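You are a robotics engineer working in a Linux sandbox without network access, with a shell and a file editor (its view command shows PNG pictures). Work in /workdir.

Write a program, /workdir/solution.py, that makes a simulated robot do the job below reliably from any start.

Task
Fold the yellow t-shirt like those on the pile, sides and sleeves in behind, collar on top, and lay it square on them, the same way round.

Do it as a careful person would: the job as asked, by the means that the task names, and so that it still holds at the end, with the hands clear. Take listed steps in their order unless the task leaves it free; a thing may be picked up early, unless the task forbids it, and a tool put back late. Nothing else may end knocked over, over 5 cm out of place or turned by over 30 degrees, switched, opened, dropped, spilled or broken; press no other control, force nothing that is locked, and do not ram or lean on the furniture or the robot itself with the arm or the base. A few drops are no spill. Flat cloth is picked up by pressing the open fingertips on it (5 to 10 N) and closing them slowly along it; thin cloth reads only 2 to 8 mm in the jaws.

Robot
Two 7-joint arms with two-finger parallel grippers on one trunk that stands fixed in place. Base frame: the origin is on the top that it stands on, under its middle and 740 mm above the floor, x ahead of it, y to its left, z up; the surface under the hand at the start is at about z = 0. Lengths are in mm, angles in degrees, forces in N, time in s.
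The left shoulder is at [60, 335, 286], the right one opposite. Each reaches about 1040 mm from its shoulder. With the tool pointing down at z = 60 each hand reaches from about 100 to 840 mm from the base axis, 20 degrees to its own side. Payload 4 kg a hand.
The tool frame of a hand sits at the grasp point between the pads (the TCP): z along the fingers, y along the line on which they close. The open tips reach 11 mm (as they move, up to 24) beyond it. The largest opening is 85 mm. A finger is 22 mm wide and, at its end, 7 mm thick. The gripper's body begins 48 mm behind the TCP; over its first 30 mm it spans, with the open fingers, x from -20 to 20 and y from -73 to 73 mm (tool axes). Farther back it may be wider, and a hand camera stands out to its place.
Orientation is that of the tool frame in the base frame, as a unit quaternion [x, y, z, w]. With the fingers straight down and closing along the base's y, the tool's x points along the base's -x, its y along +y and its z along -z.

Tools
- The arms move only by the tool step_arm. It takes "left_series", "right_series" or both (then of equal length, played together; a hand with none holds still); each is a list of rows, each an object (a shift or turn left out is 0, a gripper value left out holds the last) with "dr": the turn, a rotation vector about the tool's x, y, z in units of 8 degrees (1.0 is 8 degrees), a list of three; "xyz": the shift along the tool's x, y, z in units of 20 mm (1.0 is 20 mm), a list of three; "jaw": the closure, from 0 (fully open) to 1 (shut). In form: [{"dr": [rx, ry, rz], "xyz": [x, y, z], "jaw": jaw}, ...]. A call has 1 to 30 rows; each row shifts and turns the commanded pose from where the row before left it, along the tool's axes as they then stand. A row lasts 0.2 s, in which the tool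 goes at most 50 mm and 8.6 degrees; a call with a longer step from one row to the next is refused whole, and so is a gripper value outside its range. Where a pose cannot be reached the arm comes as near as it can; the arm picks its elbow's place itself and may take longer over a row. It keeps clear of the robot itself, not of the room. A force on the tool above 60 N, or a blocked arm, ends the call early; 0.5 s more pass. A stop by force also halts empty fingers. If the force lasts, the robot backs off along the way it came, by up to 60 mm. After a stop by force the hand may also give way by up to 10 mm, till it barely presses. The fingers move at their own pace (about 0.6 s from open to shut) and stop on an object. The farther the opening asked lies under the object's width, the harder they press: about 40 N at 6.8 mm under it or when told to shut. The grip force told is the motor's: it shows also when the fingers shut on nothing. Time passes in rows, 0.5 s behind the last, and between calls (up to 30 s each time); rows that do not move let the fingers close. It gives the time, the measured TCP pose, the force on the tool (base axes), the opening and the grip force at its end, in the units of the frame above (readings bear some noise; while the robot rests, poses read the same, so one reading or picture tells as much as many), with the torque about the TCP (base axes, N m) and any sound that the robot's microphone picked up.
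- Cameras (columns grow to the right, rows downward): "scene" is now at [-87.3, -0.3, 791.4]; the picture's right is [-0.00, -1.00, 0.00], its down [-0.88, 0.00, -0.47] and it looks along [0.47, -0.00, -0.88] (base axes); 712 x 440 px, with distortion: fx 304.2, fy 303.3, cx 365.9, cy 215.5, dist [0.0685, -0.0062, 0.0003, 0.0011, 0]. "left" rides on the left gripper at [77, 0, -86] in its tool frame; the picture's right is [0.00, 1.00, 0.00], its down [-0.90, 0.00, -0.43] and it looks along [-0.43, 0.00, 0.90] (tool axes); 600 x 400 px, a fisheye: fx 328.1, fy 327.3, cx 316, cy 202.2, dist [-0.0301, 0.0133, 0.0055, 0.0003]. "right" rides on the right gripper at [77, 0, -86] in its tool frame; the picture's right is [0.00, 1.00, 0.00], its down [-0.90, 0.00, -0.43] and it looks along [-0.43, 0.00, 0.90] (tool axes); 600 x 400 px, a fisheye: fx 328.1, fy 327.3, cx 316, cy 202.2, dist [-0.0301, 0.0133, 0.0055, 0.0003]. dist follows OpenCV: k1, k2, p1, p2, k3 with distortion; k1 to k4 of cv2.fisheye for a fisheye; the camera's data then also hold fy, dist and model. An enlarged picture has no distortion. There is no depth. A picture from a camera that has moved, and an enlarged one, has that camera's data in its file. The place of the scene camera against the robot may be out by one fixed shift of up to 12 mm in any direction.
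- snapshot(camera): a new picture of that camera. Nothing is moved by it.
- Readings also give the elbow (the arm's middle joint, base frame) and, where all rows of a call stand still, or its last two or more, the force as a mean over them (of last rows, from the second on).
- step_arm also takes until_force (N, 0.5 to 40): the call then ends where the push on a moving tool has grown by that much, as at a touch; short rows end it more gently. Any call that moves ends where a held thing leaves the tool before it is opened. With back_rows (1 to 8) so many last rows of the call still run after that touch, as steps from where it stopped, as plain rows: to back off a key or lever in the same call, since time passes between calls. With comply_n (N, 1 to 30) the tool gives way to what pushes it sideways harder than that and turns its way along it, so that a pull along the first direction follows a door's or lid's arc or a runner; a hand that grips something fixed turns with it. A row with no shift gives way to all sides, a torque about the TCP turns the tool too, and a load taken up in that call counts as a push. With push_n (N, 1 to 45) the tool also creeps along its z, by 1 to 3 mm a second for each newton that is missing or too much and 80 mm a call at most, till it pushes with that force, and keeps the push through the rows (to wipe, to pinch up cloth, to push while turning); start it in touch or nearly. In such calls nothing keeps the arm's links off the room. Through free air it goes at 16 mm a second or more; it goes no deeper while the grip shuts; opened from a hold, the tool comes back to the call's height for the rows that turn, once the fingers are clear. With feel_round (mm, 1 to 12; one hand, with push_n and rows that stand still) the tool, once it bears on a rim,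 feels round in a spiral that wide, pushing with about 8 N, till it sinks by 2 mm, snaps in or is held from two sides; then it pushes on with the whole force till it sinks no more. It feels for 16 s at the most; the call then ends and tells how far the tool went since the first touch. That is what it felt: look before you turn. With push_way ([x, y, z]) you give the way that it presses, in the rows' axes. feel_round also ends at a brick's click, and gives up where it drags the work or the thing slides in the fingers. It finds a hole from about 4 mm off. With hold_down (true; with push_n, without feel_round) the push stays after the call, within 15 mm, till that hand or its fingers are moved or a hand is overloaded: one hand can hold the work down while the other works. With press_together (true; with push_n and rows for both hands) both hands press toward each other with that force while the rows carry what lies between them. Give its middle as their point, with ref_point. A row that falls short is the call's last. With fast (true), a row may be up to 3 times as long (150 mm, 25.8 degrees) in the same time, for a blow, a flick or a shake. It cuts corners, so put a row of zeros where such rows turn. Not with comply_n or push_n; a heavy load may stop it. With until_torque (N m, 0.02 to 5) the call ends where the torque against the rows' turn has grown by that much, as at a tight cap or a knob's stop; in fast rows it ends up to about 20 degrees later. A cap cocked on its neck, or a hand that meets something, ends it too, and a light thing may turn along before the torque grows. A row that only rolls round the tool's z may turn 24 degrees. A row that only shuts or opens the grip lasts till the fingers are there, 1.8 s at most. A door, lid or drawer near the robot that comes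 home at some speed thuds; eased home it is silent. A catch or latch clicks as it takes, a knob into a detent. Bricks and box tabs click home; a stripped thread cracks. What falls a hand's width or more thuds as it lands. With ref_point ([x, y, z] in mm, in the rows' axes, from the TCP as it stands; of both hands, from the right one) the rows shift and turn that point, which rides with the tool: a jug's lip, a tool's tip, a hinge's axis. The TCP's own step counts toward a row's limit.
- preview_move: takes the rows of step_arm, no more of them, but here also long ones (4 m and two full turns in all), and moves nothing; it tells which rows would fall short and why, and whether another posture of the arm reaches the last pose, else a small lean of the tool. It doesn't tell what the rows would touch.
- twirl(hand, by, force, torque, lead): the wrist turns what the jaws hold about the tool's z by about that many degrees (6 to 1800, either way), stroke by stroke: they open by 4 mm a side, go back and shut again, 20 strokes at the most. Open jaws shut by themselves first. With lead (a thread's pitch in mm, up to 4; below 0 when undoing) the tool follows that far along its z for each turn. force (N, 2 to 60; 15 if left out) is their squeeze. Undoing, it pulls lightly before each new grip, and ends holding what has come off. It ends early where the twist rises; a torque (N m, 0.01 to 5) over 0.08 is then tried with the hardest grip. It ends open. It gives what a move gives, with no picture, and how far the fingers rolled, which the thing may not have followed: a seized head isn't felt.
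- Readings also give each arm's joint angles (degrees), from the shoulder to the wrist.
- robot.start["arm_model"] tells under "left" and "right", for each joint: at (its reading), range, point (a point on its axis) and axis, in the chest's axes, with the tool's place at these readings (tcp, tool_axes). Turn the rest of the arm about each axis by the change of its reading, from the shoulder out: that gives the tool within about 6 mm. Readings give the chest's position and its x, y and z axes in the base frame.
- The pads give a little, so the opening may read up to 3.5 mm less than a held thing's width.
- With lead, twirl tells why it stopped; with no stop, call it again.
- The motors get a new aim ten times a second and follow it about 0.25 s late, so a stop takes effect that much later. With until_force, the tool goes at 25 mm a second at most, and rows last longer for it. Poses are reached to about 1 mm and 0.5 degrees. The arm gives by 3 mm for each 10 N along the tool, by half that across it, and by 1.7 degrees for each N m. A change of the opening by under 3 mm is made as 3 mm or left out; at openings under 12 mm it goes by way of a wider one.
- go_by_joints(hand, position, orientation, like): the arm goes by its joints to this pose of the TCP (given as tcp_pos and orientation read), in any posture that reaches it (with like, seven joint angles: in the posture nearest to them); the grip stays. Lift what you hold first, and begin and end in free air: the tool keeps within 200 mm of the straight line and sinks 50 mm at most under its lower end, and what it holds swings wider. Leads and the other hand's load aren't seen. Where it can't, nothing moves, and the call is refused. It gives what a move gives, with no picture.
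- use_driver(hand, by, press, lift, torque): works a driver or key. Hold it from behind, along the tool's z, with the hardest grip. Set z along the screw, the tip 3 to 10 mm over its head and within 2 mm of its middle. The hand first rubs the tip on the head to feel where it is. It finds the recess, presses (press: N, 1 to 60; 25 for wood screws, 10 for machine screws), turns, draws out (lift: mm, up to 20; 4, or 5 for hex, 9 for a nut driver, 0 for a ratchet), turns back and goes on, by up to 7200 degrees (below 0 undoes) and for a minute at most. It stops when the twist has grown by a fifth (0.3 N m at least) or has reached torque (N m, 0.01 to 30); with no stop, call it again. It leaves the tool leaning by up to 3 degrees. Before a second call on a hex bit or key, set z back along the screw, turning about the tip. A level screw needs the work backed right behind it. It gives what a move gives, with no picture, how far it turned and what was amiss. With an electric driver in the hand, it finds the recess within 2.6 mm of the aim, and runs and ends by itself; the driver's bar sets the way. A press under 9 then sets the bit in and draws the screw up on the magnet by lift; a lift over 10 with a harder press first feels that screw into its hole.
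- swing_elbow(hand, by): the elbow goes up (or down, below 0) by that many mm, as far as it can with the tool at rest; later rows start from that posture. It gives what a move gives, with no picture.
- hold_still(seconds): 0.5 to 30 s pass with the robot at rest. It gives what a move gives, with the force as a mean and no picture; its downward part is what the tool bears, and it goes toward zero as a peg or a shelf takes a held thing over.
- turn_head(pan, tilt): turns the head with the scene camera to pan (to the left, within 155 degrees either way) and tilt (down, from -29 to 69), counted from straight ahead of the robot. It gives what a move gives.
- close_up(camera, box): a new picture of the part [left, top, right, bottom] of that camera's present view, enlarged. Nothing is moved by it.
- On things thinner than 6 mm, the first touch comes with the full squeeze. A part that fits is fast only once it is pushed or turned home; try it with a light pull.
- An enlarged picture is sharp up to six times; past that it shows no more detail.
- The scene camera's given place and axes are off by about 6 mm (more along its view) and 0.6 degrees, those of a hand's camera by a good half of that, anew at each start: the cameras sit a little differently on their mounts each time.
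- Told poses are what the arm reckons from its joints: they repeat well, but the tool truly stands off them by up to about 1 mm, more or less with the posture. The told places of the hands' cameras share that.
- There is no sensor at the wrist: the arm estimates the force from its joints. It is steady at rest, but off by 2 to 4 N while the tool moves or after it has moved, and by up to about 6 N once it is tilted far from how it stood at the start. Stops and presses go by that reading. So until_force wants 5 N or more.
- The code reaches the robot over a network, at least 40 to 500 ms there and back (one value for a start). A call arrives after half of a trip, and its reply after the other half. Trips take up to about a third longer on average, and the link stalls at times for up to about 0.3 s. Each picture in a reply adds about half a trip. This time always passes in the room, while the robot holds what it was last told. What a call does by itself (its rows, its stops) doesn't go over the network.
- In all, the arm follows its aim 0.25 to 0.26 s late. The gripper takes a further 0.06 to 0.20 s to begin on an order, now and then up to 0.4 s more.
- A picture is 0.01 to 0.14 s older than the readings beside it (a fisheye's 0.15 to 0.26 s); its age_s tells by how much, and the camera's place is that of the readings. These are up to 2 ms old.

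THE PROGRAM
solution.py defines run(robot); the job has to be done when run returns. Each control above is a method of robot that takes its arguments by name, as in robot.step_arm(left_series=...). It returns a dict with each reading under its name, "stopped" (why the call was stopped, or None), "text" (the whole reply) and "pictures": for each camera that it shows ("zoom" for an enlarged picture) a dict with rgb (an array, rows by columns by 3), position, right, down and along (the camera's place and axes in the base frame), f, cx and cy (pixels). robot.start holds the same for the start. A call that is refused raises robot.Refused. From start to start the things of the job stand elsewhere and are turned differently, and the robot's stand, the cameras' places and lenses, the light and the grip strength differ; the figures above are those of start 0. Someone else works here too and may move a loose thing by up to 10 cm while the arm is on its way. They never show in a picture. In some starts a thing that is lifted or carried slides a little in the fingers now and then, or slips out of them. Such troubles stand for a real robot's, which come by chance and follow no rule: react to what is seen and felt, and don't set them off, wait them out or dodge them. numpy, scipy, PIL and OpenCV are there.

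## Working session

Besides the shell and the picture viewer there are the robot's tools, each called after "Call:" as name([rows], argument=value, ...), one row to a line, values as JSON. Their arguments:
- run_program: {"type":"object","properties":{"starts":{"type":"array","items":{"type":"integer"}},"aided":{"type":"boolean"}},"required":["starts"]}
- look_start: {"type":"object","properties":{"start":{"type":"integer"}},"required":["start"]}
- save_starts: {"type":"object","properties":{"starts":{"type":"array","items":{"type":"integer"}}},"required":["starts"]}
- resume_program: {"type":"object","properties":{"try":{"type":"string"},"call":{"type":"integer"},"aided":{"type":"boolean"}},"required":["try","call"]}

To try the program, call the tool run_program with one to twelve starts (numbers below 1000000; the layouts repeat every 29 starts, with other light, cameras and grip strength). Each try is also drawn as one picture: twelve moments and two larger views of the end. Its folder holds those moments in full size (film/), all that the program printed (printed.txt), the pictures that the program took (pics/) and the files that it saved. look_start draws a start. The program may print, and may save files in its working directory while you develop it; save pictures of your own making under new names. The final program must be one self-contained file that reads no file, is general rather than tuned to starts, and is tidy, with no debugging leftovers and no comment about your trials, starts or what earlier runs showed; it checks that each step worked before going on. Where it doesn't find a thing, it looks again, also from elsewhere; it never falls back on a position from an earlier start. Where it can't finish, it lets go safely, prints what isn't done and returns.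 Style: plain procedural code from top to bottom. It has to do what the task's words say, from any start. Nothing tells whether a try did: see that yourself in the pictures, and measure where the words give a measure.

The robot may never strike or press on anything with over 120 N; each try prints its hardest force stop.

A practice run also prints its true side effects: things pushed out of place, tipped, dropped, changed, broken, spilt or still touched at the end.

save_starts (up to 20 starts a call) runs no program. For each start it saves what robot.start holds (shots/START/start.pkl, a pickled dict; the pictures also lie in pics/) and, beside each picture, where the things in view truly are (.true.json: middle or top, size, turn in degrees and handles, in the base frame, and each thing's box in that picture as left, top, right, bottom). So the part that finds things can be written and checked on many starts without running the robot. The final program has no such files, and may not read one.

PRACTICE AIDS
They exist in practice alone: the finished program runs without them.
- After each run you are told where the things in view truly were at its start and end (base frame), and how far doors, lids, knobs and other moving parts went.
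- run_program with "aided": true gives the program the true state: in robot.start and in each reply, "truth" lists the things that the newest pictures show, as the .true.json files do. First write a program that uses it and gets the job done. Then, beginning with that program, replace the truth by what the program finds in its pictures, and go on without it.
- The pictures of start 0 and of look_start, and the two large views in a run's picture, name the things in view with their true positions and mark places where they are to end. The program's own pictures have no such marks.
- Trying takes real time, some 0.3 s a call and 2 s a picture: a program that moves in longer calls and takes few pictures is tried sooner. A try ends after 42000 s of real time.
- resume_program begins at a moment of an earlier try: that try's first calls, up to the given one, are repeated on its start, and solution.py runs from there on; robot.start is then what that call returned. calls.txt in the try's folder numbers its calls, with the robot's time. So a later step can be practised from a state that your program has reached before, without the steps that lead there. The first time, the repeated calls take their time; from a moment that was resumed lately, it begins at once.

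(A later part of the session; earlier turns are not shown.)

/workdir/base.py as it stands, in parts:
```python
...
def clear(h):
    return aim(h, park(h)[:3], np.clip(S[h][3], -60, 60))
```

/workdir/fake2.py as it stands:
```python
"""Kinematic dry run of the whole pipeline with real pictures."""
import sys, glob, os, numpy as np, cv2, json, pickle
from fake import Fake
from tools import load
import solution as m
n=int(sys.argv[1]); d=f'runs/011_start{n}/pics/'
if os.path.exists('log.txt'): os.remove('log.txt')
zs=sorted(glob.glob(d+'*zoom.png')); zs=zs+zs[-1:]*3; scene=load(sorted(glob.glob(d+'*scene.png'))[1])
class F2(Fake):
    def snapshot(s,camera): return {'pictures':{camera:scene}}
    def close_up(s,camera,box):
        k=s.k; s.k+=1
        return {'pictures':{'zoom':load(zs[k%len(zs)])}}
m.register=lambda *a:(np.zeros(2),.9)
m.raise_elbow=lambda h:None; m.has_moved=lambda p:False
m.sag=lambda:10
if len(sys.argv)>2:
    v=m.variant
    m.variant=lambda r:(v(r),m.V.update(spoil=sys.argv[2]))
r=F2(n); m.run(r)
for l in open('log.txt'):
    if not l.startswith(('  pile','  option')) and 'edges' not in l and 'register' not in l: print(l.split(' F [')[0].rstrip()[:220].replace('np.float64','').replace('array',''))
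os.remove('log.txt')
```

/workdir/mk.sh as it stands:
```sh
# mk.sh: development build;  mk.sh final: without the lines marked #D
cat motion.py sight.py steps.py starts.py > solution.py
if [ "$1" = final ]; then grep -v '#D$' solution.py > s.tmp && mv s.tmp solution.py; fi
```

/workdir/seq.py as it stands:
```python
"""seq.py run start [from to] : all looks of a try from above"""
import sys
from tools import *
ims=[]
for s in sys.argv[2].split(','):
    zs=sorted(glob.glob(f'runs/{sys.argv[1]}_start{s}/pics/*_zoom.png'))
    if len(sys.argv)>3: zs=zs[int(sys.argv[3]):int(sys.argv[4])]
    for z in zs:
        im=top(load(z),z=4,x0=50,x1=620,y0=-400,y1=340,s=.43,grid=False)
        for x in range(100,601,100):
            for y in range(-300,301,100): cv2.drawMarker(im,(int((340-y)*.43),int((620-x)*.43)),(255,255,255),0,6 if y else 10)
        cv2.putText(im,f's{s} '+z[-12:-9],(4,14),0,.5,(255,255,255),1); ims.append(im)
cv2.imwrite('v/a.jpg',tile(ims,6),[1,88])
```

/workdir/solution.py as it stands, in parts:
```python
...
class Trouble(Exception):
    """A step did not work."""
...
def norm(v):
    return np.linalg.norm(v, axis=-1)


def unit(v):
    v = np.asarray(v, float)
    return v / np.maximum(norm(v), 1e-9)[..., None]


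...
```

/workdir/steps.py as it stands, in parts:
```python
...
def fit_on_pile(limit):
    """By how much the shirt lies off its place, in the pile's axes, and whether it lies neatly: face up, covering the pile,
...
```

```bash
cd /workdir; sh mk.sh final; python -m py_compile solution.py && echo compiled; python -m pyflakes solution.py 2>/dev/null || python - <<'E'
import ast,builtins,collections
src=open('solution.py').read(); t=ast.parse(src)
defs={n.name for n in ast.walk(t) if isinstance(n,(ast.FunctionDef,ast.ClassDef))}
stores={n.id for n in ast.walk(t) if isinstance(n,ast.Name) and isinstance(n.ctx,ast.Store)}|{a.arg for n in ast.walk(t) if isinstance(n,ast.arguments) for a in n.args+([n.kwarg] if n.kwarg else [])}|{'cv2','np','Rot','refusal','trouble'}
loads={n.id for n in ast.walk(t) if isinstance(n,ast.Name) and isinstance(n.ctx,ast.Load)}
print('undefined',loads-defs-stores-set(dir(builtins))); print('unused',(defs|stores)-loads)
for f in t.body:
    if isinstance(f,ast.FunctionDef):
        st={n.id for n in ast.walk(f) if isinstance(n,ast.Name) and isinstance(n.ctx,ast.Store)}|{a.arg for a in f.args.args}
        ld={n.id for n in ast.walk(f) if isinstance(n,ast.Name) and isinstance(n.ctx,ast.Load)}
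        if st-ld-{'_'}: print(f.name,st-ld)
L=src.split('\n'); print(len(L),'lines, longest',max(map(len,L)))
for i,l in enumerate(L):
    if l.startswith(('def ','class ','# ----')):
        k=0
        while L[i-1-k]=='': k+=1
        if k!=2 and not L[i-1-k].startswith('# ----'): print('blank',i,k,l)
E
grep -nE "open\(|log\(|show\(|spoil|time\.|truth|#D" solution.py; sed -n 1,30p solution.py; sed -n '/^def fit_on_pile/,$p' solution.py
```

```text
compiled
undefined set()
unused {'_'}
994 lines, longest 128
3:The shirt is spread out face down by holding it up by two corners, by better ones each time. Both sides are folded onto
328:    c = np.log(cv2.GaussianBlur(rgb, (0, 0), blur) + np.float32(8))
504:    grey = np.log(cv2.GaussianBlur(rgb[..., :2].sum(2, dtype=np.float32), (0, 0), 2) + 1)
"""Folds the yellow t-shirt and lays it on the pile.

The shirt is spread out face down by holding it up by two corners, by better ones each time. Both sides are folded onto
its back and the hem onto the shoulders. Lifted by that bend and laid out on the pile, it comes to lie collar up.
Lengths are in mm and angles in degrees, in the robot's base frame.
"""
import cv2
import numpy as np
from scipy.spatial.transform import Rotation as Rot

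S = {}  # The robot, its last reply, each hand's aim and what has been seen so far.
HANDS = ('left', 'right')
SIDE = {'left': 1, 'right': -1}


class Trouble(Exception):
    """A step did not work."""


class Missed(Trouble):
    """The cloth was not picked up, so that the same step may be tried again."""


# ---------------------------------------------------------------- geometry

def norm(v):
    return np.linalg.norm(v, axis=-1)


def unit(v):
def fit_on_pile(limit):
    """By how much the shirt lies off its place, in the pile's axes, and whether it lies neatly: face up, covering the pile,
    in its middle and with no edge seen further than limit from the pile's."""
    pile, shirt = S['pile'], look(PILE_TOP + 18)
    uv = local(pile, shirt['points'])
    folded_end = local(pile, see_shirt(S['picture'], PILE_TOP + 35)['points'])[:, 1].min()
    beyond = np.r_[uv.max(0) - [pile['width'] / 2, pile['length']], -uv[:, 0].min() - pile['width'] / 2, -folded_end]
    off = np.array([border(uv, 0, 0.78 * pile['length']).mean(), beyond[1] / 2 - 9])
    bare = largest(pile_colour(top_view(S['picture'], PILE_TOP)), 35).any()
    return off, face_up(shirt) and not bare and abs(off[0]) < limit - 15 and abs(beyond).max() < limit


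# ---------------------------------------------------------------- taking hold and letting go

def pinch(plan, gap, inward=None, level=4.0, slope=0):
    """Presses the open fingertips on the cloth and closes them along it; with inward, the finger on that side stays put.
    Gives how far each hand found the cloth from where the scene camera showed it."""
    low, ground, found = {}, {}, {}
    fingertips = [[x, y, tip_reach(gap)] for x in (-11, 11) for y in (-gap / 2, gap / 2)]
    for h in HANDS:
        a = low[h] = plan[h].copy()
        a[:2] += 6 * np.clip(a[4:] / 5, -1, 1) * abs(unit(a[4:]))
        if inward:
            a[4:] += slope * inward[h]
        a[:2] -= 20 * tool_axis(a)[:2]
        feet = rotation(a).apply(fingertips)
        ground[h] = PILE_TOP * over_pile(a[:2] + feet[:, :2]).any()
        a[2] = 0.8 - feet[:, 2].min()
    travel({h: a + (ground[h] + 80) * UP for h, a in low.items()}, gap)
    for h in HANDS:
        raise_elbow(h)
    if has_moved(snapshot('scene')):
        raise Missed('the shirt has been moved')
    for h in HANDS:
        found[h], agreement = register(snapshot(h), plan[h][:2], ground[h] + level)
        if agreement < 0.55 or abs(found[h]).max() > 40:
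            raise Missed('the shirt is not where it was seen')
        if agreement > 0.96 and norm(found[h]) < 25:
            S['shifts'].append(S['picture']['shift'] + found[h])
        low[h][:2] += found[h]
    # Where a finger may come down on the pile, the hand stops above its top and feels its way down.
    spare = {h: (PILE_TOP + 12) * over_pile(tips(a)[:2], gap / 2 + 20) for h, a in low.items()}
    move({h: [a + (spare[h] + z) * UP for z in (20, 7, 0)] for h, a in low.items()})
    for h in HANDS:
        for z in np.arange(spare[h] - 4, -1, -4):
            if push(h) < 6:
                move({h: [low[h] + z * UP]})
    # The tips reach further as they close, so the hand rises to keep their push even.
    paths, gaps = {}, np.linspace(gap, 0, 5)[1:]
    for h in HANDS:
        ease = np.clip((push(h) - 8) * 0.3, -1.5, 10)
        rise = [max(tip_reach(g), tip_reach(gaps[0]) + 1.05 * i) - tip_reach(gap) + ease for i, g in enumerate(gaps)]
        rise += [rise[-1] + z for z in (1.05, 2.1, 9)]
        way = np.r_[inward[h] * (gap / 2 - 2), 0, 0, 0, 0] if inward else np.zeros(6)
        paths[h] = [S[h] + z * UP + way * min(1, (i + 1) / 4) for i, z in enumerate(rise)]
    play(paths, dict(enumerate(gaps)))
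    if not all(holds(h) for h in HANDS):
        raise Missed('the fingers did not catch the cloth')
    return found


def carry(goals, step=48.0):
    move(goals, step=step)
    if not all(holds(h) for h in HANDS):
        raise Trouble('the cloth has slipped out of a hand')


def release(way, gap, hands=HANDS):
    """Opens the jaws, draws them off the cloth by way and parks the hands."""
    def place(h, stage):
        out, up, upright = stage
        return tips(S[h]) + np.r_[np.multiply(way, out), min(up, max(30, 230 - S[h][2]))], S[h][3], S[h][4:] * (1 - upright)

    stages = [(0, 1.1, 0), (0, 2.2, 0), (.4, 3.3, 0), (.8, 6, 0), (1, 25, 0), (1, 125, .4)]
    move(course(hands, place, stages), gap, strict=False)
    park(hands)


def work_place(span=300, side=1):
    """y at which cloth of this width is laid out: clear of the pile, with its edge on this side in reach of both hands."""
    return max(S['pile']['origin'][1] + max(360, 145 + span / 2), side * min(10, 160 - span / 2))


def let_go():
    """After a failed step: lays what is still held down in the middle of the table and parks the hands."""
    for h in HANDS:
        sync(h)
    held = [h for h in HANDS if holds(h) and S[h][2] > 70]
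    free = [h for h in HANDS if h not in held]
    if free:
        release([0, 0], 50, free)
    if held:
        middle, z = np.mean([S[h][:2] for h in held], 0), max(330, *(S[h][2] for h in held))
        y = work_place()
        stages = [(*middle, z), (440, y, z), (360, y, 200), (200, y, 50)]
        move(course(held, lambda h, p: (p + np.r_[S[h][:2] - middle, 0], S[h][3], np.zeros(2)), stages), strict=False)
        release([0, 0], 50, held)


# ---------------------------------------------------------------- spreading the shirt out

def corner_pairs(shirt, hem):
    """The pairs of corners that the shirt may be held by, as (kind, left hand's, right hand's, cost). The hem is the best."""
    pts = shirt['points']
    hull = cv2.convexHull(pts[pts[:, 0] < S['edge'] - 4].astype(np.float32))[:, 0].astype(float)
    a, b = hull[list(np.unravel_index(np.argmax(norm(hull[:, None] - hull)), (len(hull),) * 2))]
    c = hull[np.argmax(abs((hull - a) @ left_of(b - a)))]
    pairs = [('ends', *ends[::order], cost) for *ends, cost in ((a, b, 400), (a, c, 700), (b, c, 700)) for order in (1, -1)]
    if hem:
        way = unit(hem[1] - hem[0])
        row = [farthest(hull, left_of(way) - way), *hem, farthest(hull, left_of(way) + way)][::-1 if face_up(shirt) else 1]
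        pairs += [('hem on the right', *row[:2], 260), ('hem on the left', *row[2:], 110)]
        if 0.81 < norm(hem[1] - hem[0]) / (2 * BODY[0, 0]) < 1.1:
            pairs.append(('hem', *row[1:3], 0))
    return [pair for pair in pairs if norm(pair[1] - pair[2]) > 100]


def plan_hold(pts, kind, a, b):
    """Plans a pinch of corner a by the left hand and of corner b by the right.
    The hem is pinched across the side seams, any other corner from both its edges."""
    way, turn = unit(b - a), wrap(90 - bearing(a - b))
    camera, grips = S['picture']['position'], {}
    inward = {h: SIDE[h] * way for h in HANDS} if kind == 'hem' else None
    for h, corner in zip(HANDS, (a, b)):
        if inward:
            spot, across, then = corner + 14 * (inward[h] + left_of(way)), bearing(left_of(way)), turn
        else:
            into = unit(pts[norm(pts - corner) < 45].mean(0) - corner)
            spot, across, then = corner + 16 * into, bearing(into), turn + wrap(-90 * SIDE[h] - bearing(into) - turn)
        raised = spot + (camera[:2] - spot) * PILE_TOP / camera[2]
        grips[h] = raised if over_pile(raised) else spot, across, then
    plan, cost = plan_pinch(grips, 10 if inward else 40)
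    overhang = max(0, max(plan[h][0] for h in HANDS) - S['edge'] + 18)
    crossed_arms = max(0, abs(turn) - 105)
    cost += 0.3 * abs(turn) + 15 * crossed_arms + 30 * overhang
    return cost, plan, {h: plan[h][3] + grips[h][2] for h in HANDS}, inward


def spread_out(kind, yaws):
    """Lifts the shirt, lets it hang beyond the table's far edge and draws it back over that edge.
    Held by one side, the hem's hand lags and the shirt drifts away from the hem, which else would flap under.
    Gives where the held corners and the middle of the hem are laid down."""
    left, right = tips(S['left'])[:2], tips(S['right'])[:2]
    start, edge = 90 + wrap(bearing(left - right) - 90), S['edge']
    side = {'hem on the left': 1, 'hem on the right': -1}.get(kind, 0)
    slack, splay = (9, 0) if kind == 'hem' else (20, 35) if side else (25, 35)
    span = norm(left - right) + slack
    y = work_place(span, side or 1)
    drift = max(90 * side, work_place(span) - y)

    def rising(h, z, k):
        middle = (left + right) / 2 * (1 - k) + np.array([470, y + drift]) * k
        p = middle + SIDE[h] * heading(start + (90 - start) * k) * (norm(left - right) * (1 - k) + span * k) / 2
        return aim(h, [*p, z], S[h][3] * (1 - k) + yaws[h] * k, S[h][4:] * (1 - k))

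    def level(h, x, z, lag, done):
        p = np.array([x, y + SIDE[h] * span / 2 + drift * (1 - done), z]) + np.multiply(lag, side == SIDE[h])
        return aim(h, p, yaws[h] + done * splay * SIDE[h])

    carry({h: [rising(h, z, k) for z, k in ((106, 0), (266, .33), (386, .67), (456, 1))] for h in HANDS})
    if kind == 'ends' and span < 400:
        span += np.clip(sag() - 15, 0, 40)
    clear_of_shoulder = 135 + np.clip(y + span / 2 - 235, 0, 70) - 55 * (side > 0)
    x, behind = max(120, clear_of_shoulder, edge - 390), (55, 0, 0)
    stages = [(edge + 70, 436, (0, 0, -75), 0), (edge + 50, 136, (15, 0, -70), 0), (edge - 80, 60, behind, .3),
              (x + 28, 50, behind, 1), (x, 14, behind, 1)]
    carry({h: [level(h, *stage) for stage in stages] for h in HANDS})
    corners = np.array([tips(S[h])[:2] for h in HANDS])
    release([-10, 0], 50)
    return corners, None if kind == 'ends' else corners.mean(0) + [160 * abs(side), side * (span / 2 + 30)]


def unfold():
    """Takes the shirt by two corners and spreads it, by better corners each time, till it lies flat."""
    if 'pile' not in S:
        look_for_pile()
    expected = None
    while True:
        note_pile(next(views()))
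        shirt = look(4)
        hem, rolled = find_hem(shirt, expected)
        S['flat'] = lies_flat(shirt, hem)
        if S['flat']:
            return
        options = []
        for kind, a, b, cost in corner_pairs(shirt, hem):
            effort, *hold = plan_hold(shirt['points'], kind, a, b)
            again = all(norm(S['corners'] - corner).min() < 70 for corner in (a, b))
            in_vain = kind == 'hem' if rolled and fussy() else again
            options.append((cost + effort + 500 * in_vain, kind, np.array([a, b]), *hold))
        if not options or S['holds left'] == 0:
            raise Trouble('the shirt does not come to lie flat')
        _, kind, S['corners'], plan, yaws, inward = min(options, key=lambda option: option[0])
        S['holds left'] -= 1
        pinch(plan, 40 if inward else 50, inward)
        S['corners'], expected = spread_out(kind, yaws)


# ---------------------------------------------------------------- folding and stacking

def pinch_edge(f, spots, inward, gap, slack, level=4.0, slope=0):
    """Pinches an edge of the shirt at these spots in its own axes, with the jaws closing toward inward."""
    plan, cost = plan_pinch({h: (world(f, spots[h]), bearing(left_of(inward)), 0) for h in HANDS}, slack)
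    if cost > 400:
        raise Trouble('the shirt lies out of easy reach')
    return pinch(plan, gap, {h: inward for h in HANDS}, level, slope)


def turn_over(travels, inward, leans, level, stretch=0):
    """Carries the held edge over in a low arc, each hand by its own distance; stretch keeps it taut on the way."""
    apart = stretch * unit(S['left'][:2] - S['right'][:2])

    def place(h, k):
        arc = 1 - abs(2 * k - 1) ** 1.6
        p = tips(S[h])[:2] + inward * travels[h] * k + SIDE[h] * apart * arc
        return np.r_[p, level + 0.4 * (travels[h] + 10) * arc], S[h][3], S[h][4:] * (1 - k) - inward * leans[h] * k

    carry(course(HANDS, place, np.linspace(.1, 1, 10)))


def fold_side(side):
    """Folds the left (1) or, after it, the right (-1) side with its sleeve onto the back.
    The creases lie evenly about the collar and draw in toward the hem, which is to end up hidden."""
    flat, width, taper, gap = S['flat'], S['pile']['width'], 10, 30
    f, uv = measure(6, 200, flat['width'], []) if side > 0 else measure(6, 200, (flat['width'] + width - taper) / 2, [1])
    uv = uv[world(f, uv)[:, 0] < S['edge'] - 25] * [side, 1]
    far, near = HANDS[::side]
    inward = -side * left_of(f['axis'])
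    shoulder = uv[(uv[:, 1] > 270) & (uv[:, 1] < 380)]
    sleeve = shoulder[np.argmax(shoulder[:, 0] - 0.15 * abs(shoulder[:, 1] - 345))]
    above_hem = border(uv, 1, f['width'] / 2 - 22, 6)[0] + 45
    across = border(uv, 0, above_hem)
    if side > 0:
        creases = {far: flat['collar aside'] + width / 2, near: across.mean() + width / 2 - taper}
    else:
        creases = {far: border(uv, 0, 320, 30)[0] + width + 3, near: across[0] + width - 2 * taper + 1}
    edge = {far: sleeve, near: np.array([across[1], above_hem])}
    found = pinch_edge(f, {h: (edge[h] - [gap / 2 - 5, 0]) * [side, 1] for h in HANDS}, inward, gap, 15)
    travels = {h: 2 * (world(f, [side * creases[h], 0]) + found[h] - tips(S[h])[:2]) @ inward - 10 for h in HANDS}
    turn_over(travels, inward, {far: 35, near: 0}, 14, 5)
    release(30 * inward, 30)


def end_spots(uv, from_side, from_end):
    """Where the hands take the near end of the folded strip."""
    across = dict(zip(HANDS[::-1], border(uv, 0, from_side + 7) + [from_side, -from_side]))
    return {h: (u, border(uv, 1, u)[0] + from_end) for h, u in across.items()}


def fold_up():
    """Lays the hem onto the shoulders. The bend is set short of the pile's length, since lifting it rolls it toward the hem."""
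    f, uv = measure(8, 360, S['pile']['width'] - 7, [1, -1], 15)
    spots, bend = end_spots(uv, 20, 14), S['flat']['length'] - S['pile']['length'] + 10
    found = pinch_edge(f, spots, f['axis'], 40, 15, 9, 4)
    travels = {h: 2 * (bend - local(f, tips(S[h])[:2] - found[h])[1]) - 50 for h in HANDS}
    turn_over(travels, f['axis'], {h: 35 for h in HANDS}, 22)
    uv = local(f, look(10)['points'])
    pull = {h: np.clip(2 * (bend - border(uv, 1, spots[h][0])[0]) - 6, -5, 60) for h in HANDS}
    carry(course(HANDS, lambda h, k: (tips(S[h]) + np.r_[k * pull[h] * f['axis'], 0], S[h][3], S[h][4:]), (.5, 1)))
    release(30 * f['axis'], 30)


def way_onto_pile(pile, offset):
    """Goals that lower the hanging shirt onto the pile's collar end, with this offset, and lay it out toward the folded end."""
    apart = tips(S['left'])[:2] - tips(S['right'])[:2]
    hang, turn = pile['length'] - 25, wrap(bearing(-pile['axis']) + 90 - bearing(apart))
    if abs(turn) > 60:
        raise Trouble("the hands cannot turn the shirt the pile's way round")

    def place(h, stage):
        v, z, lean, k = stage
        at = {g: np.r_[world(pile, [k * offset[0] - SIDE[g] * norm(apart) / 2, v + offset[1]]), PILE_TOP + z] for g in HANDS}
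        lean = pile['axis'] * lean
        if h == 'right':
            # The cloth hangs straight if this hand leans against the lean that the other needs for its reach.
            lean[1] += min(20, lean[1] - aim('left', at['left'], 0, lean)[5])
        return at[h], S[h][3] + turn, lean

    return course(HANDS, place, [(hang + 45, hang + 52, 22, 1), (hang + 45, hang + 27, 22, 1), (hang + 30, hang + 2, 22, 1),
                                 (50, 47, 34, .2), (20, 24, 40, 0)])


def stack():
    """Takes the folded shirt by its bend and lays it on the pile, which turns it collar up.
    Where it does not lie neatly, it is lifted off again before the hands let go."""
    f, uv = measure(14, 160, look_for_pile()['width'] + 3, [1, -1], 9)
    if not -55 < f['length'] - S['pile']['length'] < 35:
        raise Trouble('the hem does not lie on the shoulders')
    pinch_edge(f, end_spots(uv, 26, 12), f['axis'], 36, 10, 14, 10)
    hang = S['pile']['length'] - 25
    carry(course(HANDS, lambda h, s: (np.r_[tips(S[h])[:2] + s[0] * f['axis'], s[1]], S[h][3], S[h][4:] / 2),
                 [(0.3 * hang, 0.6 * hang), (0.4 * hang, hang + 90)]))
    lifted, offset = {h: S[h] for h in HANDS}, np.zeros(2)
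    for tries_left in (2, 1, 0):
        pile = look_for_pile()
        goals = way_onto_pile(pile, offset)
        carry({h: g[:1] for h, g in goals.items()}, 35)
        carry({h: g[1:] for h, g in goals.items()}, 30)
        off, neat = fit_on_pile(33)
        if neat or (tries_left == 0 and not fussy()):
            release(-45 * pile['axis'], 34)
            return
        offset = np.clip(offset - off, [-35, -14], [35, 14])
        carry({h: g[-2::-1] + [lifted[h]] for h, g in goals.items()}, 30)
    raise Trouble('the shirt, as it is folded, does not fit the pile')


def check_pile():
    neat = fit_on_pile(40)[1]
    if not neat:
        raise Trouble('the shirt does not lie neatly on the pile')


STEPS = (('spreading the shirt out', unfold),
         ('folding its left side in', lambda: fold_side(1)),
         ('folding its right side in', lambda: fold_side(-1)),
         ('folding its hem up', fold_up),
         ('laying it on the pile', stack),
         ('confirming that it lies neatly there', check_pile))


def run(robot):
    S.clear()
    S.update({'robot': robot, 'last': robot.start, 'head': None, 'shifts': [], 'pile sizes': [],
              'corners': np.zeros((1, 2)), 'holds left': 24})
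    for h in HANDS:
        sync(h)
    park(HANDS)
    done = 0
    for _ in range(9):
        try:
            while done < len(STEPS):
                STEPS[done][1]()
                done += 1
            print('Done: the yellow shirt lies folded on the pile, collar up.')
            return
        except Trouble as trouble:
            print(f'Trouble in {STEPS[done][0]}: {trouble}')
            let_go()
            if not isinstance(trouble, Missed):
                if S['holds left'] < 3:
                    break
                done = 0
    print('Not done: ' + ', '.join(name for name, _ in STEPS[done:]) + '.')
```

```bash
cd /workdir; python - <<'E'
def sub(path, old, new):
    s=open(path).read(); assert s.count(old)==1,(path,old,s.count(old)); open(path,'w').write(s.replace(old,new))
sub('steps.py','''            into = unit(pts[norm(pts - corner) < 45].mean(0) - corner)
''','''            away = norm(pts - corner)
            into = unit(pts[away < away.min() + 45].mean(0) - corner)
''')
sub('steps.py','''    shoulder = uv[(uv[:, 1] > 270) & (uv[:, 1] < 380)]
''','''    shoulder = uv[(uv[:, 1] > 270) & (uv[:, 1] < 380)]
    if len(shoulder) == 0:
        raise Trouble('the sleeves do not lie on the table')
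''')
sub('steps.py','''    neat = fit_on_pile(40)[1]
''','''    """Looks once more, with the hands clear."""
    _, neat = fit_on_pile(40)
''')
E
sh mk.sh final; python -m py_compile solution.py && echo compiled; sed -e '/^for l in open/,$d' fake2.py > fake3.py; python fake3.py 18; python fake3.py 22; ls log.txt 2>&1; grep -c '#D' solution.py; md5sum solution.py; cp solution.py final_candidate.py.txt
```

```text
compiled
Done: the yellow shirt lies folded on the pile, collar up.
Trouble in laying it on the pile: the shirt, as it is folded, does not fit the pile
Trouble in laying it on the pile: the shirt, as it is folded, does not fit the pile
Trouble in laying it on the pile: the shirt, as it is folded, does not fit the pile
Trouble in laying it on the pile: the shirt, as it is folded, does not fit the pile
Done: the yellow shirt lies folded on the pile, collar up.
ls: cannot access 'log.txt': No such file or directory
0
39098836c81bca56be343563ae973e7e  solution.py
```

Call:
run_program(starts=[1023,1024,1025,1026,1027,1028,1029,1030,1031,1032,1033,1034], aided=false)

```text
start 1023: the program ran to its end; ended at 242 s after 110 calls; force stops 0; side effects: none; picture: runs/024_start1023/film.png
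truly, at the start (base frame, mm): yellow t-shirt middle [264.0, -64.0, 26.0], its own corners (two of the hem, then the upper outer ends) [[246.0, -61.0, 1.0], [289.0, -112.0, 1.0], [316.0, -144.0, 5.0], [187.0, -3.0, 1.0]], the middle of its top edge [284.0, -178.0, 1.0], 24% lying open; folded red t-shirt middle [345.0, -381.0, 31.0], turned 91.0 degrees; folded teal t-shirt middle [335.0, -385.0, 10.0], turned 89.0 degrees
truly, at the end (base frame, mm): yellow t-shirt middle [362.0, -378.0, 55.0], its own corners (two of the hem, then the upper outer ends) [[278.0, -413.0, 62.0], [273.0, -331.0, 47.0], [310.0, -328.0, 60.0], [303.0, -427.0, 53.0]], the middle of its top edge [247.0, -381.0, 43.0], 27% lying open; folded red t-shirt middle [345.0, -381.0, 31.0], turned 91.0 degrees; folded teal t-shirt middle [335.0, -385.0, 10.0], turned 89.0 degrees
Done: the yellow shirt lies folded on the pile, collar up.

start 1024: the program ran to its end; ended at 242 s after 111 calls; force stops 0; side effects: none; picture: runs/024_start1024/film.png
truly, at the start (base frame, mm): yellow t-shirt middle [211.0, 107.0, 26.0], its own corners (two of the hem, then the upper outer ends) [[195.0, 117.0, 1.0], [217.0, 54.0, 1.0], [232.0, 15.0, 5.0], [160.0, 192.0, 1.0]], the middle of its top edge [190.0, -6.0, 1.0], 24% lying open; folded red t-shirt middle [295.0, -331.0, 31.0], turned 91.0 degrees; folded teal t-shirt middle [285.0, -335.0, 10.0], turned 89.0 degrees
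truly, at the end (base frame, mm): yellow t-shirt middle [318.0, -335.0, 57.0], its own corners (two of the hem, then the upper outer ends) [[236.0, -383.0, 47.0], [241.0, -286.0, 49.0], [261.0, -273.0, 59.0], [260.0, -377.0, 58.0]], the middle of its top edge [200.0, -338.0, 43.0], 30% lying open; folded red t-shirt middle [295.0, -331.0, 31.0], turned 91.0 degrees; folded teal t-shirt middle [285.0, -335.0, 10.0], turned 89.0 degrees
Done: the yellow shirt lies folded on the pile, collar up.

start 1025: the program ran to its end; ended at 265 s after 110 calls; force stops 0; side effects: none; picture: runs/024_start1025/film.png
truly, at the start (base frame, mm): yellow t-shirt middle [220.0, 51.0, 26.0], its own corners (two of the hem, then the upper outer ends) [[203.0, 59.0, 1.0], [232.0, -2.0, 1.0], [250.0, -39.0, 5.0], [161.0, 130.0, 1.0]], the middle of its top edge [210.0, -64.0, 1.0], 24% lying open; folded red t-shirt middle [345.0, -381.0, 31.0], turned 91.0 degrees; folded teal t-shirt middle [335.0, -385.0, 10.0], turned 89.0 degrees
truly, at the end (base frame, mm): yellow t-shirt middle [358.0, -384.0, 57.0], its own corners (two of the hem, then the upper outer ends) [[284.0, -457.0, 45.0], [280.0, -367.0, 45.0], [297.0, -335.0, 49.0], [294.0, -426.0, 45.0]], the middle of its top edge [235.0, -374.0, 43.0], 29% lying open; folded red t-shirt middle [345.0, -381.0, 31.0], turned 91.0 degrees; folded teal t-shirt middle [335.0, -385.0, 10.0], turned 89.0 degrees
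Done: the yellow shirt lies folded on the pile, collar up.

start 1026: the program ran to its end; ended at 641 s after 276 calls; force stops 0; side effects: none; picture: runs/024_start1026/film.png
truly, at the start (base frame, mm): yellow t-shirt middle [252.0, 76.0, 26.0], its own corners (two of the hem, then the upper outer ends) [[234.0, 81.0, 1.0], [271.0, 26.0, 1.0], [294.0, -9.0, 5.0], [183.0, 146.0, 1.0]], the middle of its top edge [258.0, -39.0, 1.0], 24% lying open; folded red t-shirt middle [345.0, -281.0, 31.0], turned 91.0 degrees; folded teal t-shirt middle [335.0, -285.0, 10.0], turned 89.0 degrees
truly, at the end (base frame, mm): yellow t-shirt middle [356.0, -282.0, 55.0], its own corners (two of the hem, then the upper outer ends) [[275.0, -319.0, 47.0], [256.0, -242.0, 45.0], [318.0, -319.0, 70.0], [293.0, -344.0, 58.0]], the middle of its top edge [240.0, -264.0, 43.0], 29% lying open; folded red t-shirt middle [345.0, -281.0, 31.0], turned 91.0 degrees; folded teal t-shirt middle [335.0, -285.0, 10.0], turned 89.0 degrees
Trouble in spreading the shirt out: the fingers did not catch the cloth
Done: the yellow shirt lies folded on the pile, collar up.

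start 1027: the program ran to its end; ended at 497 s after 253 calls; force stops 0; side effects: none; picture: runs/024_start1027/film.png
truly, at the start (base frame, mm): yellow t-shirt middle [207.0, 59.0, 26.0], its own corners (two of the hem, then the upper outer ends) [[188.0, 59.0, 1.0], [239.0, 16.0, 1.0], [271.0, -11.0, 5.0], [121.0, 107.0, 1.0]], the middle of its top edge [245.0, -50.0, 1.0], 24% lying open; folded red t-shirt middle [295.0, -331.0, 31.0], turned 91.0 degrees; folded teal t-shirt middle [285.0, -335.0, 10.0], turned 89.0 degrees
truly, at the end (base frame, mm): yellow t-shirt middle [312.0, -343.0, 56.0], its own corners (two of the hem, then the upper outer ends) [[253.0, -383.0, 51.0], [240.0, -314.0, 46.0], [255.0, -307.0, 53.0], [248.0, -389.0, 43.0]], the middle of its top edge [187.0, -326.0, 43.0], 30% lying open; folded red t-shirt middle [295.0, -331.0, 31.0], turned 91.0 degrees; folded teal t-shirt middle [285.0, -335.0, 10.0], turned 89.0 degrees
Trouble in folding its hem up: the last fold does not lie as it should
Trouble in spreading the shirt out: a hand fell short of its aim
Trouble in spreading the shirt out: the fingers did not catch the cloth
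Done: the yellow shirt lies folded on the pile, collar up.

start 1028: the program ran to its end; ended at 410 s after 197 calls; force stops 0; side effects: none; picture: runs/024_start1028/film.png
truly, at the start (base frame, mm): yellow t-shirt middle [244.0, -35.0, 26.0], its own corners (two of the hem, then the upper outer ends) [[225.0, -31.0, 1.0], [266.0, -83.0, 1.0], [293.0, -116.0, 5.0], [169.0, 29.0, 1.0]], the middle of its top edge [259.0, -149.0, 1.0], 24% lying open; folded red t-shirt middle [345.0, -381.0, 31.0], turned 91.0 degrees; folded teal t-shirt middle [335.0, -385.0, 10.0], turned 89.0 degrees
truly, at the end (base frame, mm): yellow t-shirt middle [362.0, -381.0, 58.0], its own corners (two of the hem, then the upper outer ends) [[293.0, -433.0, 51.0], [277.0, -347.0, 47.0], [304.0, -337.0, 58.0], [297.0, -437.0, 58.0]], the middle of its top edge [246.0, -368.0, 43.0], 28% lying open; folded red t-shirt middle [345.0, -381.0, 31.0], turned 91.0 degrees; folded teal t-shirt middle [335.0, -385.0, 10.0], turned 89.0 degrees
Done: the yellow shirt lies folded on the pile, collar up.

start 1029: the program ran to its end; ended at 640 s after 283 calls; force stops 0; side effects: none; picture: runs/024_start1029/film.png
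truly, at the start (base frame, mm): yellow t-shirt middle [325.0, -34.0, 26.0], its own corners (two of the hem, then the upper outer ends) [[308.0, -27.0, 1.0], [340.0, -85.0, 1.0], [361.0, -122.0, 5.0], [261.0, 42.0, 1.0]], the middle of its top edge [322.0, -149.0, 1.0], 24% lying open; folded red t-shirt middle [345.0, -381.0, 31.0], turned 91.0 degrees; folded teal t-shirt middle [335.0, -385.0, 10.0], turned 89.0 degrees
truly, at the end (base frame, mm): yellow t-shirt middle [373.0, -32.0, 5.0], its own corners (two of the hem, then the upper outer ends) [[155.0, -159.0, 13.0], [145.0, 17.0, 24.0], [507.0, 34.0, 15.0], [501.0, -154.0, 13.0]], the middle of its top edge [572.0, -9.0, -3.0], 70% lying open; folded red t-shirt middle [345.0, -381.0, 31.0], turned 91.0 degrees; folded teal t-shirt middle [335.0, -385.0, 10.0], turned 89.0 degrees
Trouble in folding its hem up: the last fold does not lie as it should
Trouble in spreading the shirt out: stopped in row 1 (left hand): the arm was blocked (upper arm on something outside); the commanded pose is now the measured one
Trouble in spreading the shirt out: a hand fell short of its aim
Trouble in folding its right side in: the fingers did not catch the cloth
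Trouble in folding its right side in: the fingers did not catch the cloth
Trouble in folding its right side in: the fingers did not catch the cloth
Trouble in folding its right side in: the fingers did not catch the cloth
Trouble in folding its right side in: the fingers did not catch the cloth
Trouble in folding its right side in: the fingers did not catch the cloth
Not done: folding its right side in, folding its hem up, laying it on the pile, confirming that it lies neatly there.

start 1030: the program ran to its end; ended at 754 s after 355 calls; force stops 0; side effects: none; picture: runs/024_start1030/film.png
truly, at the start (base frame, mm): yellow t-shirt middle [355.0, -18.0, 26.0], its own corners (two of the hem, then the upper outer ends) [[341.0, -5.0, 1.0], [349.0, -72.0, 1.0], [355.0, -113.0, 5.0], [324.0, 75.0, 1.0]], the middle of its top edge [309.0, -124.0, 1.0], 24% lying open; folded red t-shirt middle [345.0, -381.0, 31.0], turned 91.0 degrees; folded teal t-shirt middle [335.0, -385.0, 10.0], turned 89.0 degrees
truly, at the end (base frame, mm): yellow t-shirt middle [327.0, -70.0, 5.0], its own corners (two of the hem, then the upper outer ends) [[211.0, 130.0, 5.0], [426.0, 139.0, 2.0], [547.0, -120.0, 13.0], [205.0, -197.0, 1.0]], the middle of its top edge [325.0, -241.0, 2.0], 80% lying open; folded red t-shirt middle [345.0, -381.0, 31.0], turned 91.0 degrees; folded teal t-shirt middle [335.0, -385.0, 10.0], turned 89.0 degrees
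Trouble in spreading the shirt out: the shirt does not come to lie flat
Not done: spreading the shirt out, folding its left side in, folding its right side in, folding its hem up, laying it on the pile, confirming that it lies neatly there.

start 1031: the program ran to its end; ended at 221 s after 110 calls; force stops 0; side effects: none; picture: runs/024_start1031/film.png
truly, at the start (base frame, mm): yellow t-shirt middle [251.0, -34.0, 26.0], its own corners (two of the hem, then the upper outer ends) [[232.0, -36.0, 1.0], [286.0, -74.0, 1.0], [321.0, -98.0, 5.0], [160.0, 6.0, 1.0]], the middle of its top edge [298.0, -139.0, 1.0], 24% lying open; folded red t-shirt middle [345.0, -381.0, 31.0], turned 91.0 degrees; folded teal t-shirt middle [335.0, -385.0, 10.0], turned 89.0 degrees
truly, at the end (base frame, mm): yellow t-shirt middle [354.0, -380.0, 55.0], its own corners (two of the hem, then the upper outer ends) [[270.0, -422.0, 48.0], [259.0, -338.0, 50.0], [297.0, -328.0, 57.0], [309.0, -421.0, 56.0]], the middle of its top edge [238.0, -373.0, 43.0], 27% lying open; folded red t-shirt middle [345.0, -381.0, 31.0], turned 91.0 degrees; folded teal t-shirt middle [335.0, -385.0, 10.0], turned 89.0 degrees
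Done: the yellow shirt lies folded on the pile, collar up.

start 1032: the program ran to its end; ended at 231 s after 110 calls; force stops 0; side effects: none; picture: runs/024_start1032/film.png
truly, at the start (base frame, mm): yellow t-shirt middle [250.0, -25.0, 26.0], its own corners (two of the hem, then the upper outer ends) [[231.0, -25.0, 1.0], [284.0, -66.0, 1.0], [318.0, -91.0, 5.0], [161.0, 18.0, 1.0]], the middle of its top edge [294.0, -131.0, 1.0], 24% lying open; folded red t-shirt middle [345.0, -381.0, 31.0], turned 91.0 degrees; folded teal t-shirt middle [335.0, -385.0, 10.0], turned 89.0 degrees
truly, at the end (base frame, mm): yellow t-shirt middle [361.0, -388.0, 56.0], its own corners (two of the hem, then the upper outer ends) [[274.0, -478.0, 44.0], [289.0, -362.0, 48.0], [291.0, -326.0, 54.0], [333.0, -421.0, 49.0]], the middle of its top edge [241.0, -389.0, 43.0], 30% lying open; folded red t-shirt middle [345.0, -381.0, 31.0], turned 91.0 degrees; folded teal t-shirt middle [335.0, -385.0, 10.0], turned 89.0 degrees
Done: the yellow shirt lies folded on the pile, collar up.

start 1033: the program ran to its end; ended at 246 s after 111 calls; force stops 0; side effects: none; picture: runs/024_start1033/film.png
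truly, at the start (base frame, mm): yellow t-shirt middle [189.0, 5.0, 26.0], its own corners (two of the hem, then the upper outer ends) [[173.0, 16.0, 1.0], [192.0, -48.0, 1.0], [205.0, -88.0, 5.0], [143.0, 93.0, 1.0]], the middle of its top edge [161.0, -106.0, 1.0], 24% lying open; folded red t-shirt middle [295.0, -431.0, 31.0], turned 91.0 degrees; folded teal t-shirt middle [285.0, -435.0, 10.0], turned 89.0 degrees
truly, at the end (base frame, mm): yellow t-shirt middle [314.0, -429.0, 58.0], its own corners (two of the hem, then the upper outer ends) [[218.0, -472.0, 49.0], [260.0, -413.0, 56.0], [256.0, -355.0, 48.0], [255.0, -446.0, 51.0]], the middle of its top edge [202.0, -421.0, 43.0], 28% lying open; folded red t-shirt middle [295.0, -431.0, 31.0], turned 91.0 degrees; folded teal t-shirt middle [285.0, -435.0, 10.0], turned 89.0 degrees
Done: the yellow shirt lies folded on the pile, collar up.

start 1034: the program ran to its end; ended at 218 s after 110 calls; force stops 0; side effects: none; picture: runs/024_start1034/film.png
truly, at the start (base frame, mm): yellow t-shirt middle [238.0, 107.0, 26.0], its own corners (two of the hem, then the upper outer ends) [[221.0, 116.0, 1.0], [247.0, 54.0, 1.0], [264.0, 16.0, 5.0], [182.0, 188.0, 1.0]], the middle of its top edge [223.0, -7.0, 1.0], 24% lying open; folded red t-shirt middle [295.0, -331.0, 31.0], turned 91.0 degrees; folded teal t-shirt middle [285.0, -335.0, 10.0], turned 89.0 degrees
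truly, at the end (base frame, mm): yellow t-shirt middle [300.0, -333.0, 56.0], its own corners (two of the hem, then the upper outer ends) [[240.0, -403.0, 50.0], [219.0, -294.0, 47.0], [240.0, -275.0, 55.0], [235.0, -377.0, 43.0]], the middle of its top edge [176.0, -324.0, 39.0], 30% lying open; folded red t-shirt middle [295.0, -331.0, 31.0], turned 91.0 degrees; folded teal t-shirt middle [285.0, -335.0, 10.0], turned 89.0 degrees
Done: the yellow shirt lies folded on the pile, collar up.
```

```bash
cd /workdir; md5sum solution.py; ls -la --time-style=full-iso runs/024_start1030/ runs/024_start1023/ | grep -E 'calls|film.png|solution'; python seq.py 024 1030; cp v/a.jpg v/b.jpg; python seq.py 024 1029
```

```text
39098836c81bca56be343563ae973e7e  solution.py
-rw-r--r--   1 agent agent    2226 1970-01-01 00:00:00.000000000 +0000 calls.txt
-rw-r--r--   1 agent agent 1546155 1970-01-01 00:00:00.000000000 +0000 film.png
-rw-r--r--   1 agent agent   45469 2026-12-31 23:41:42.687814459 +0000 solution.py
-rw-r--r--   1 agent agent    7533 1970-01-01 00:00:00.000000000 +0000 calls.txt
-rw-r--r--   1 agent agent 1519681 1970-01-01 00:00:00.000000000 +0000 film.png
-rw-r--r--   1 agent agent   45469 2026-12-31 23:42:19.046045885 +0000 solution.py
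```

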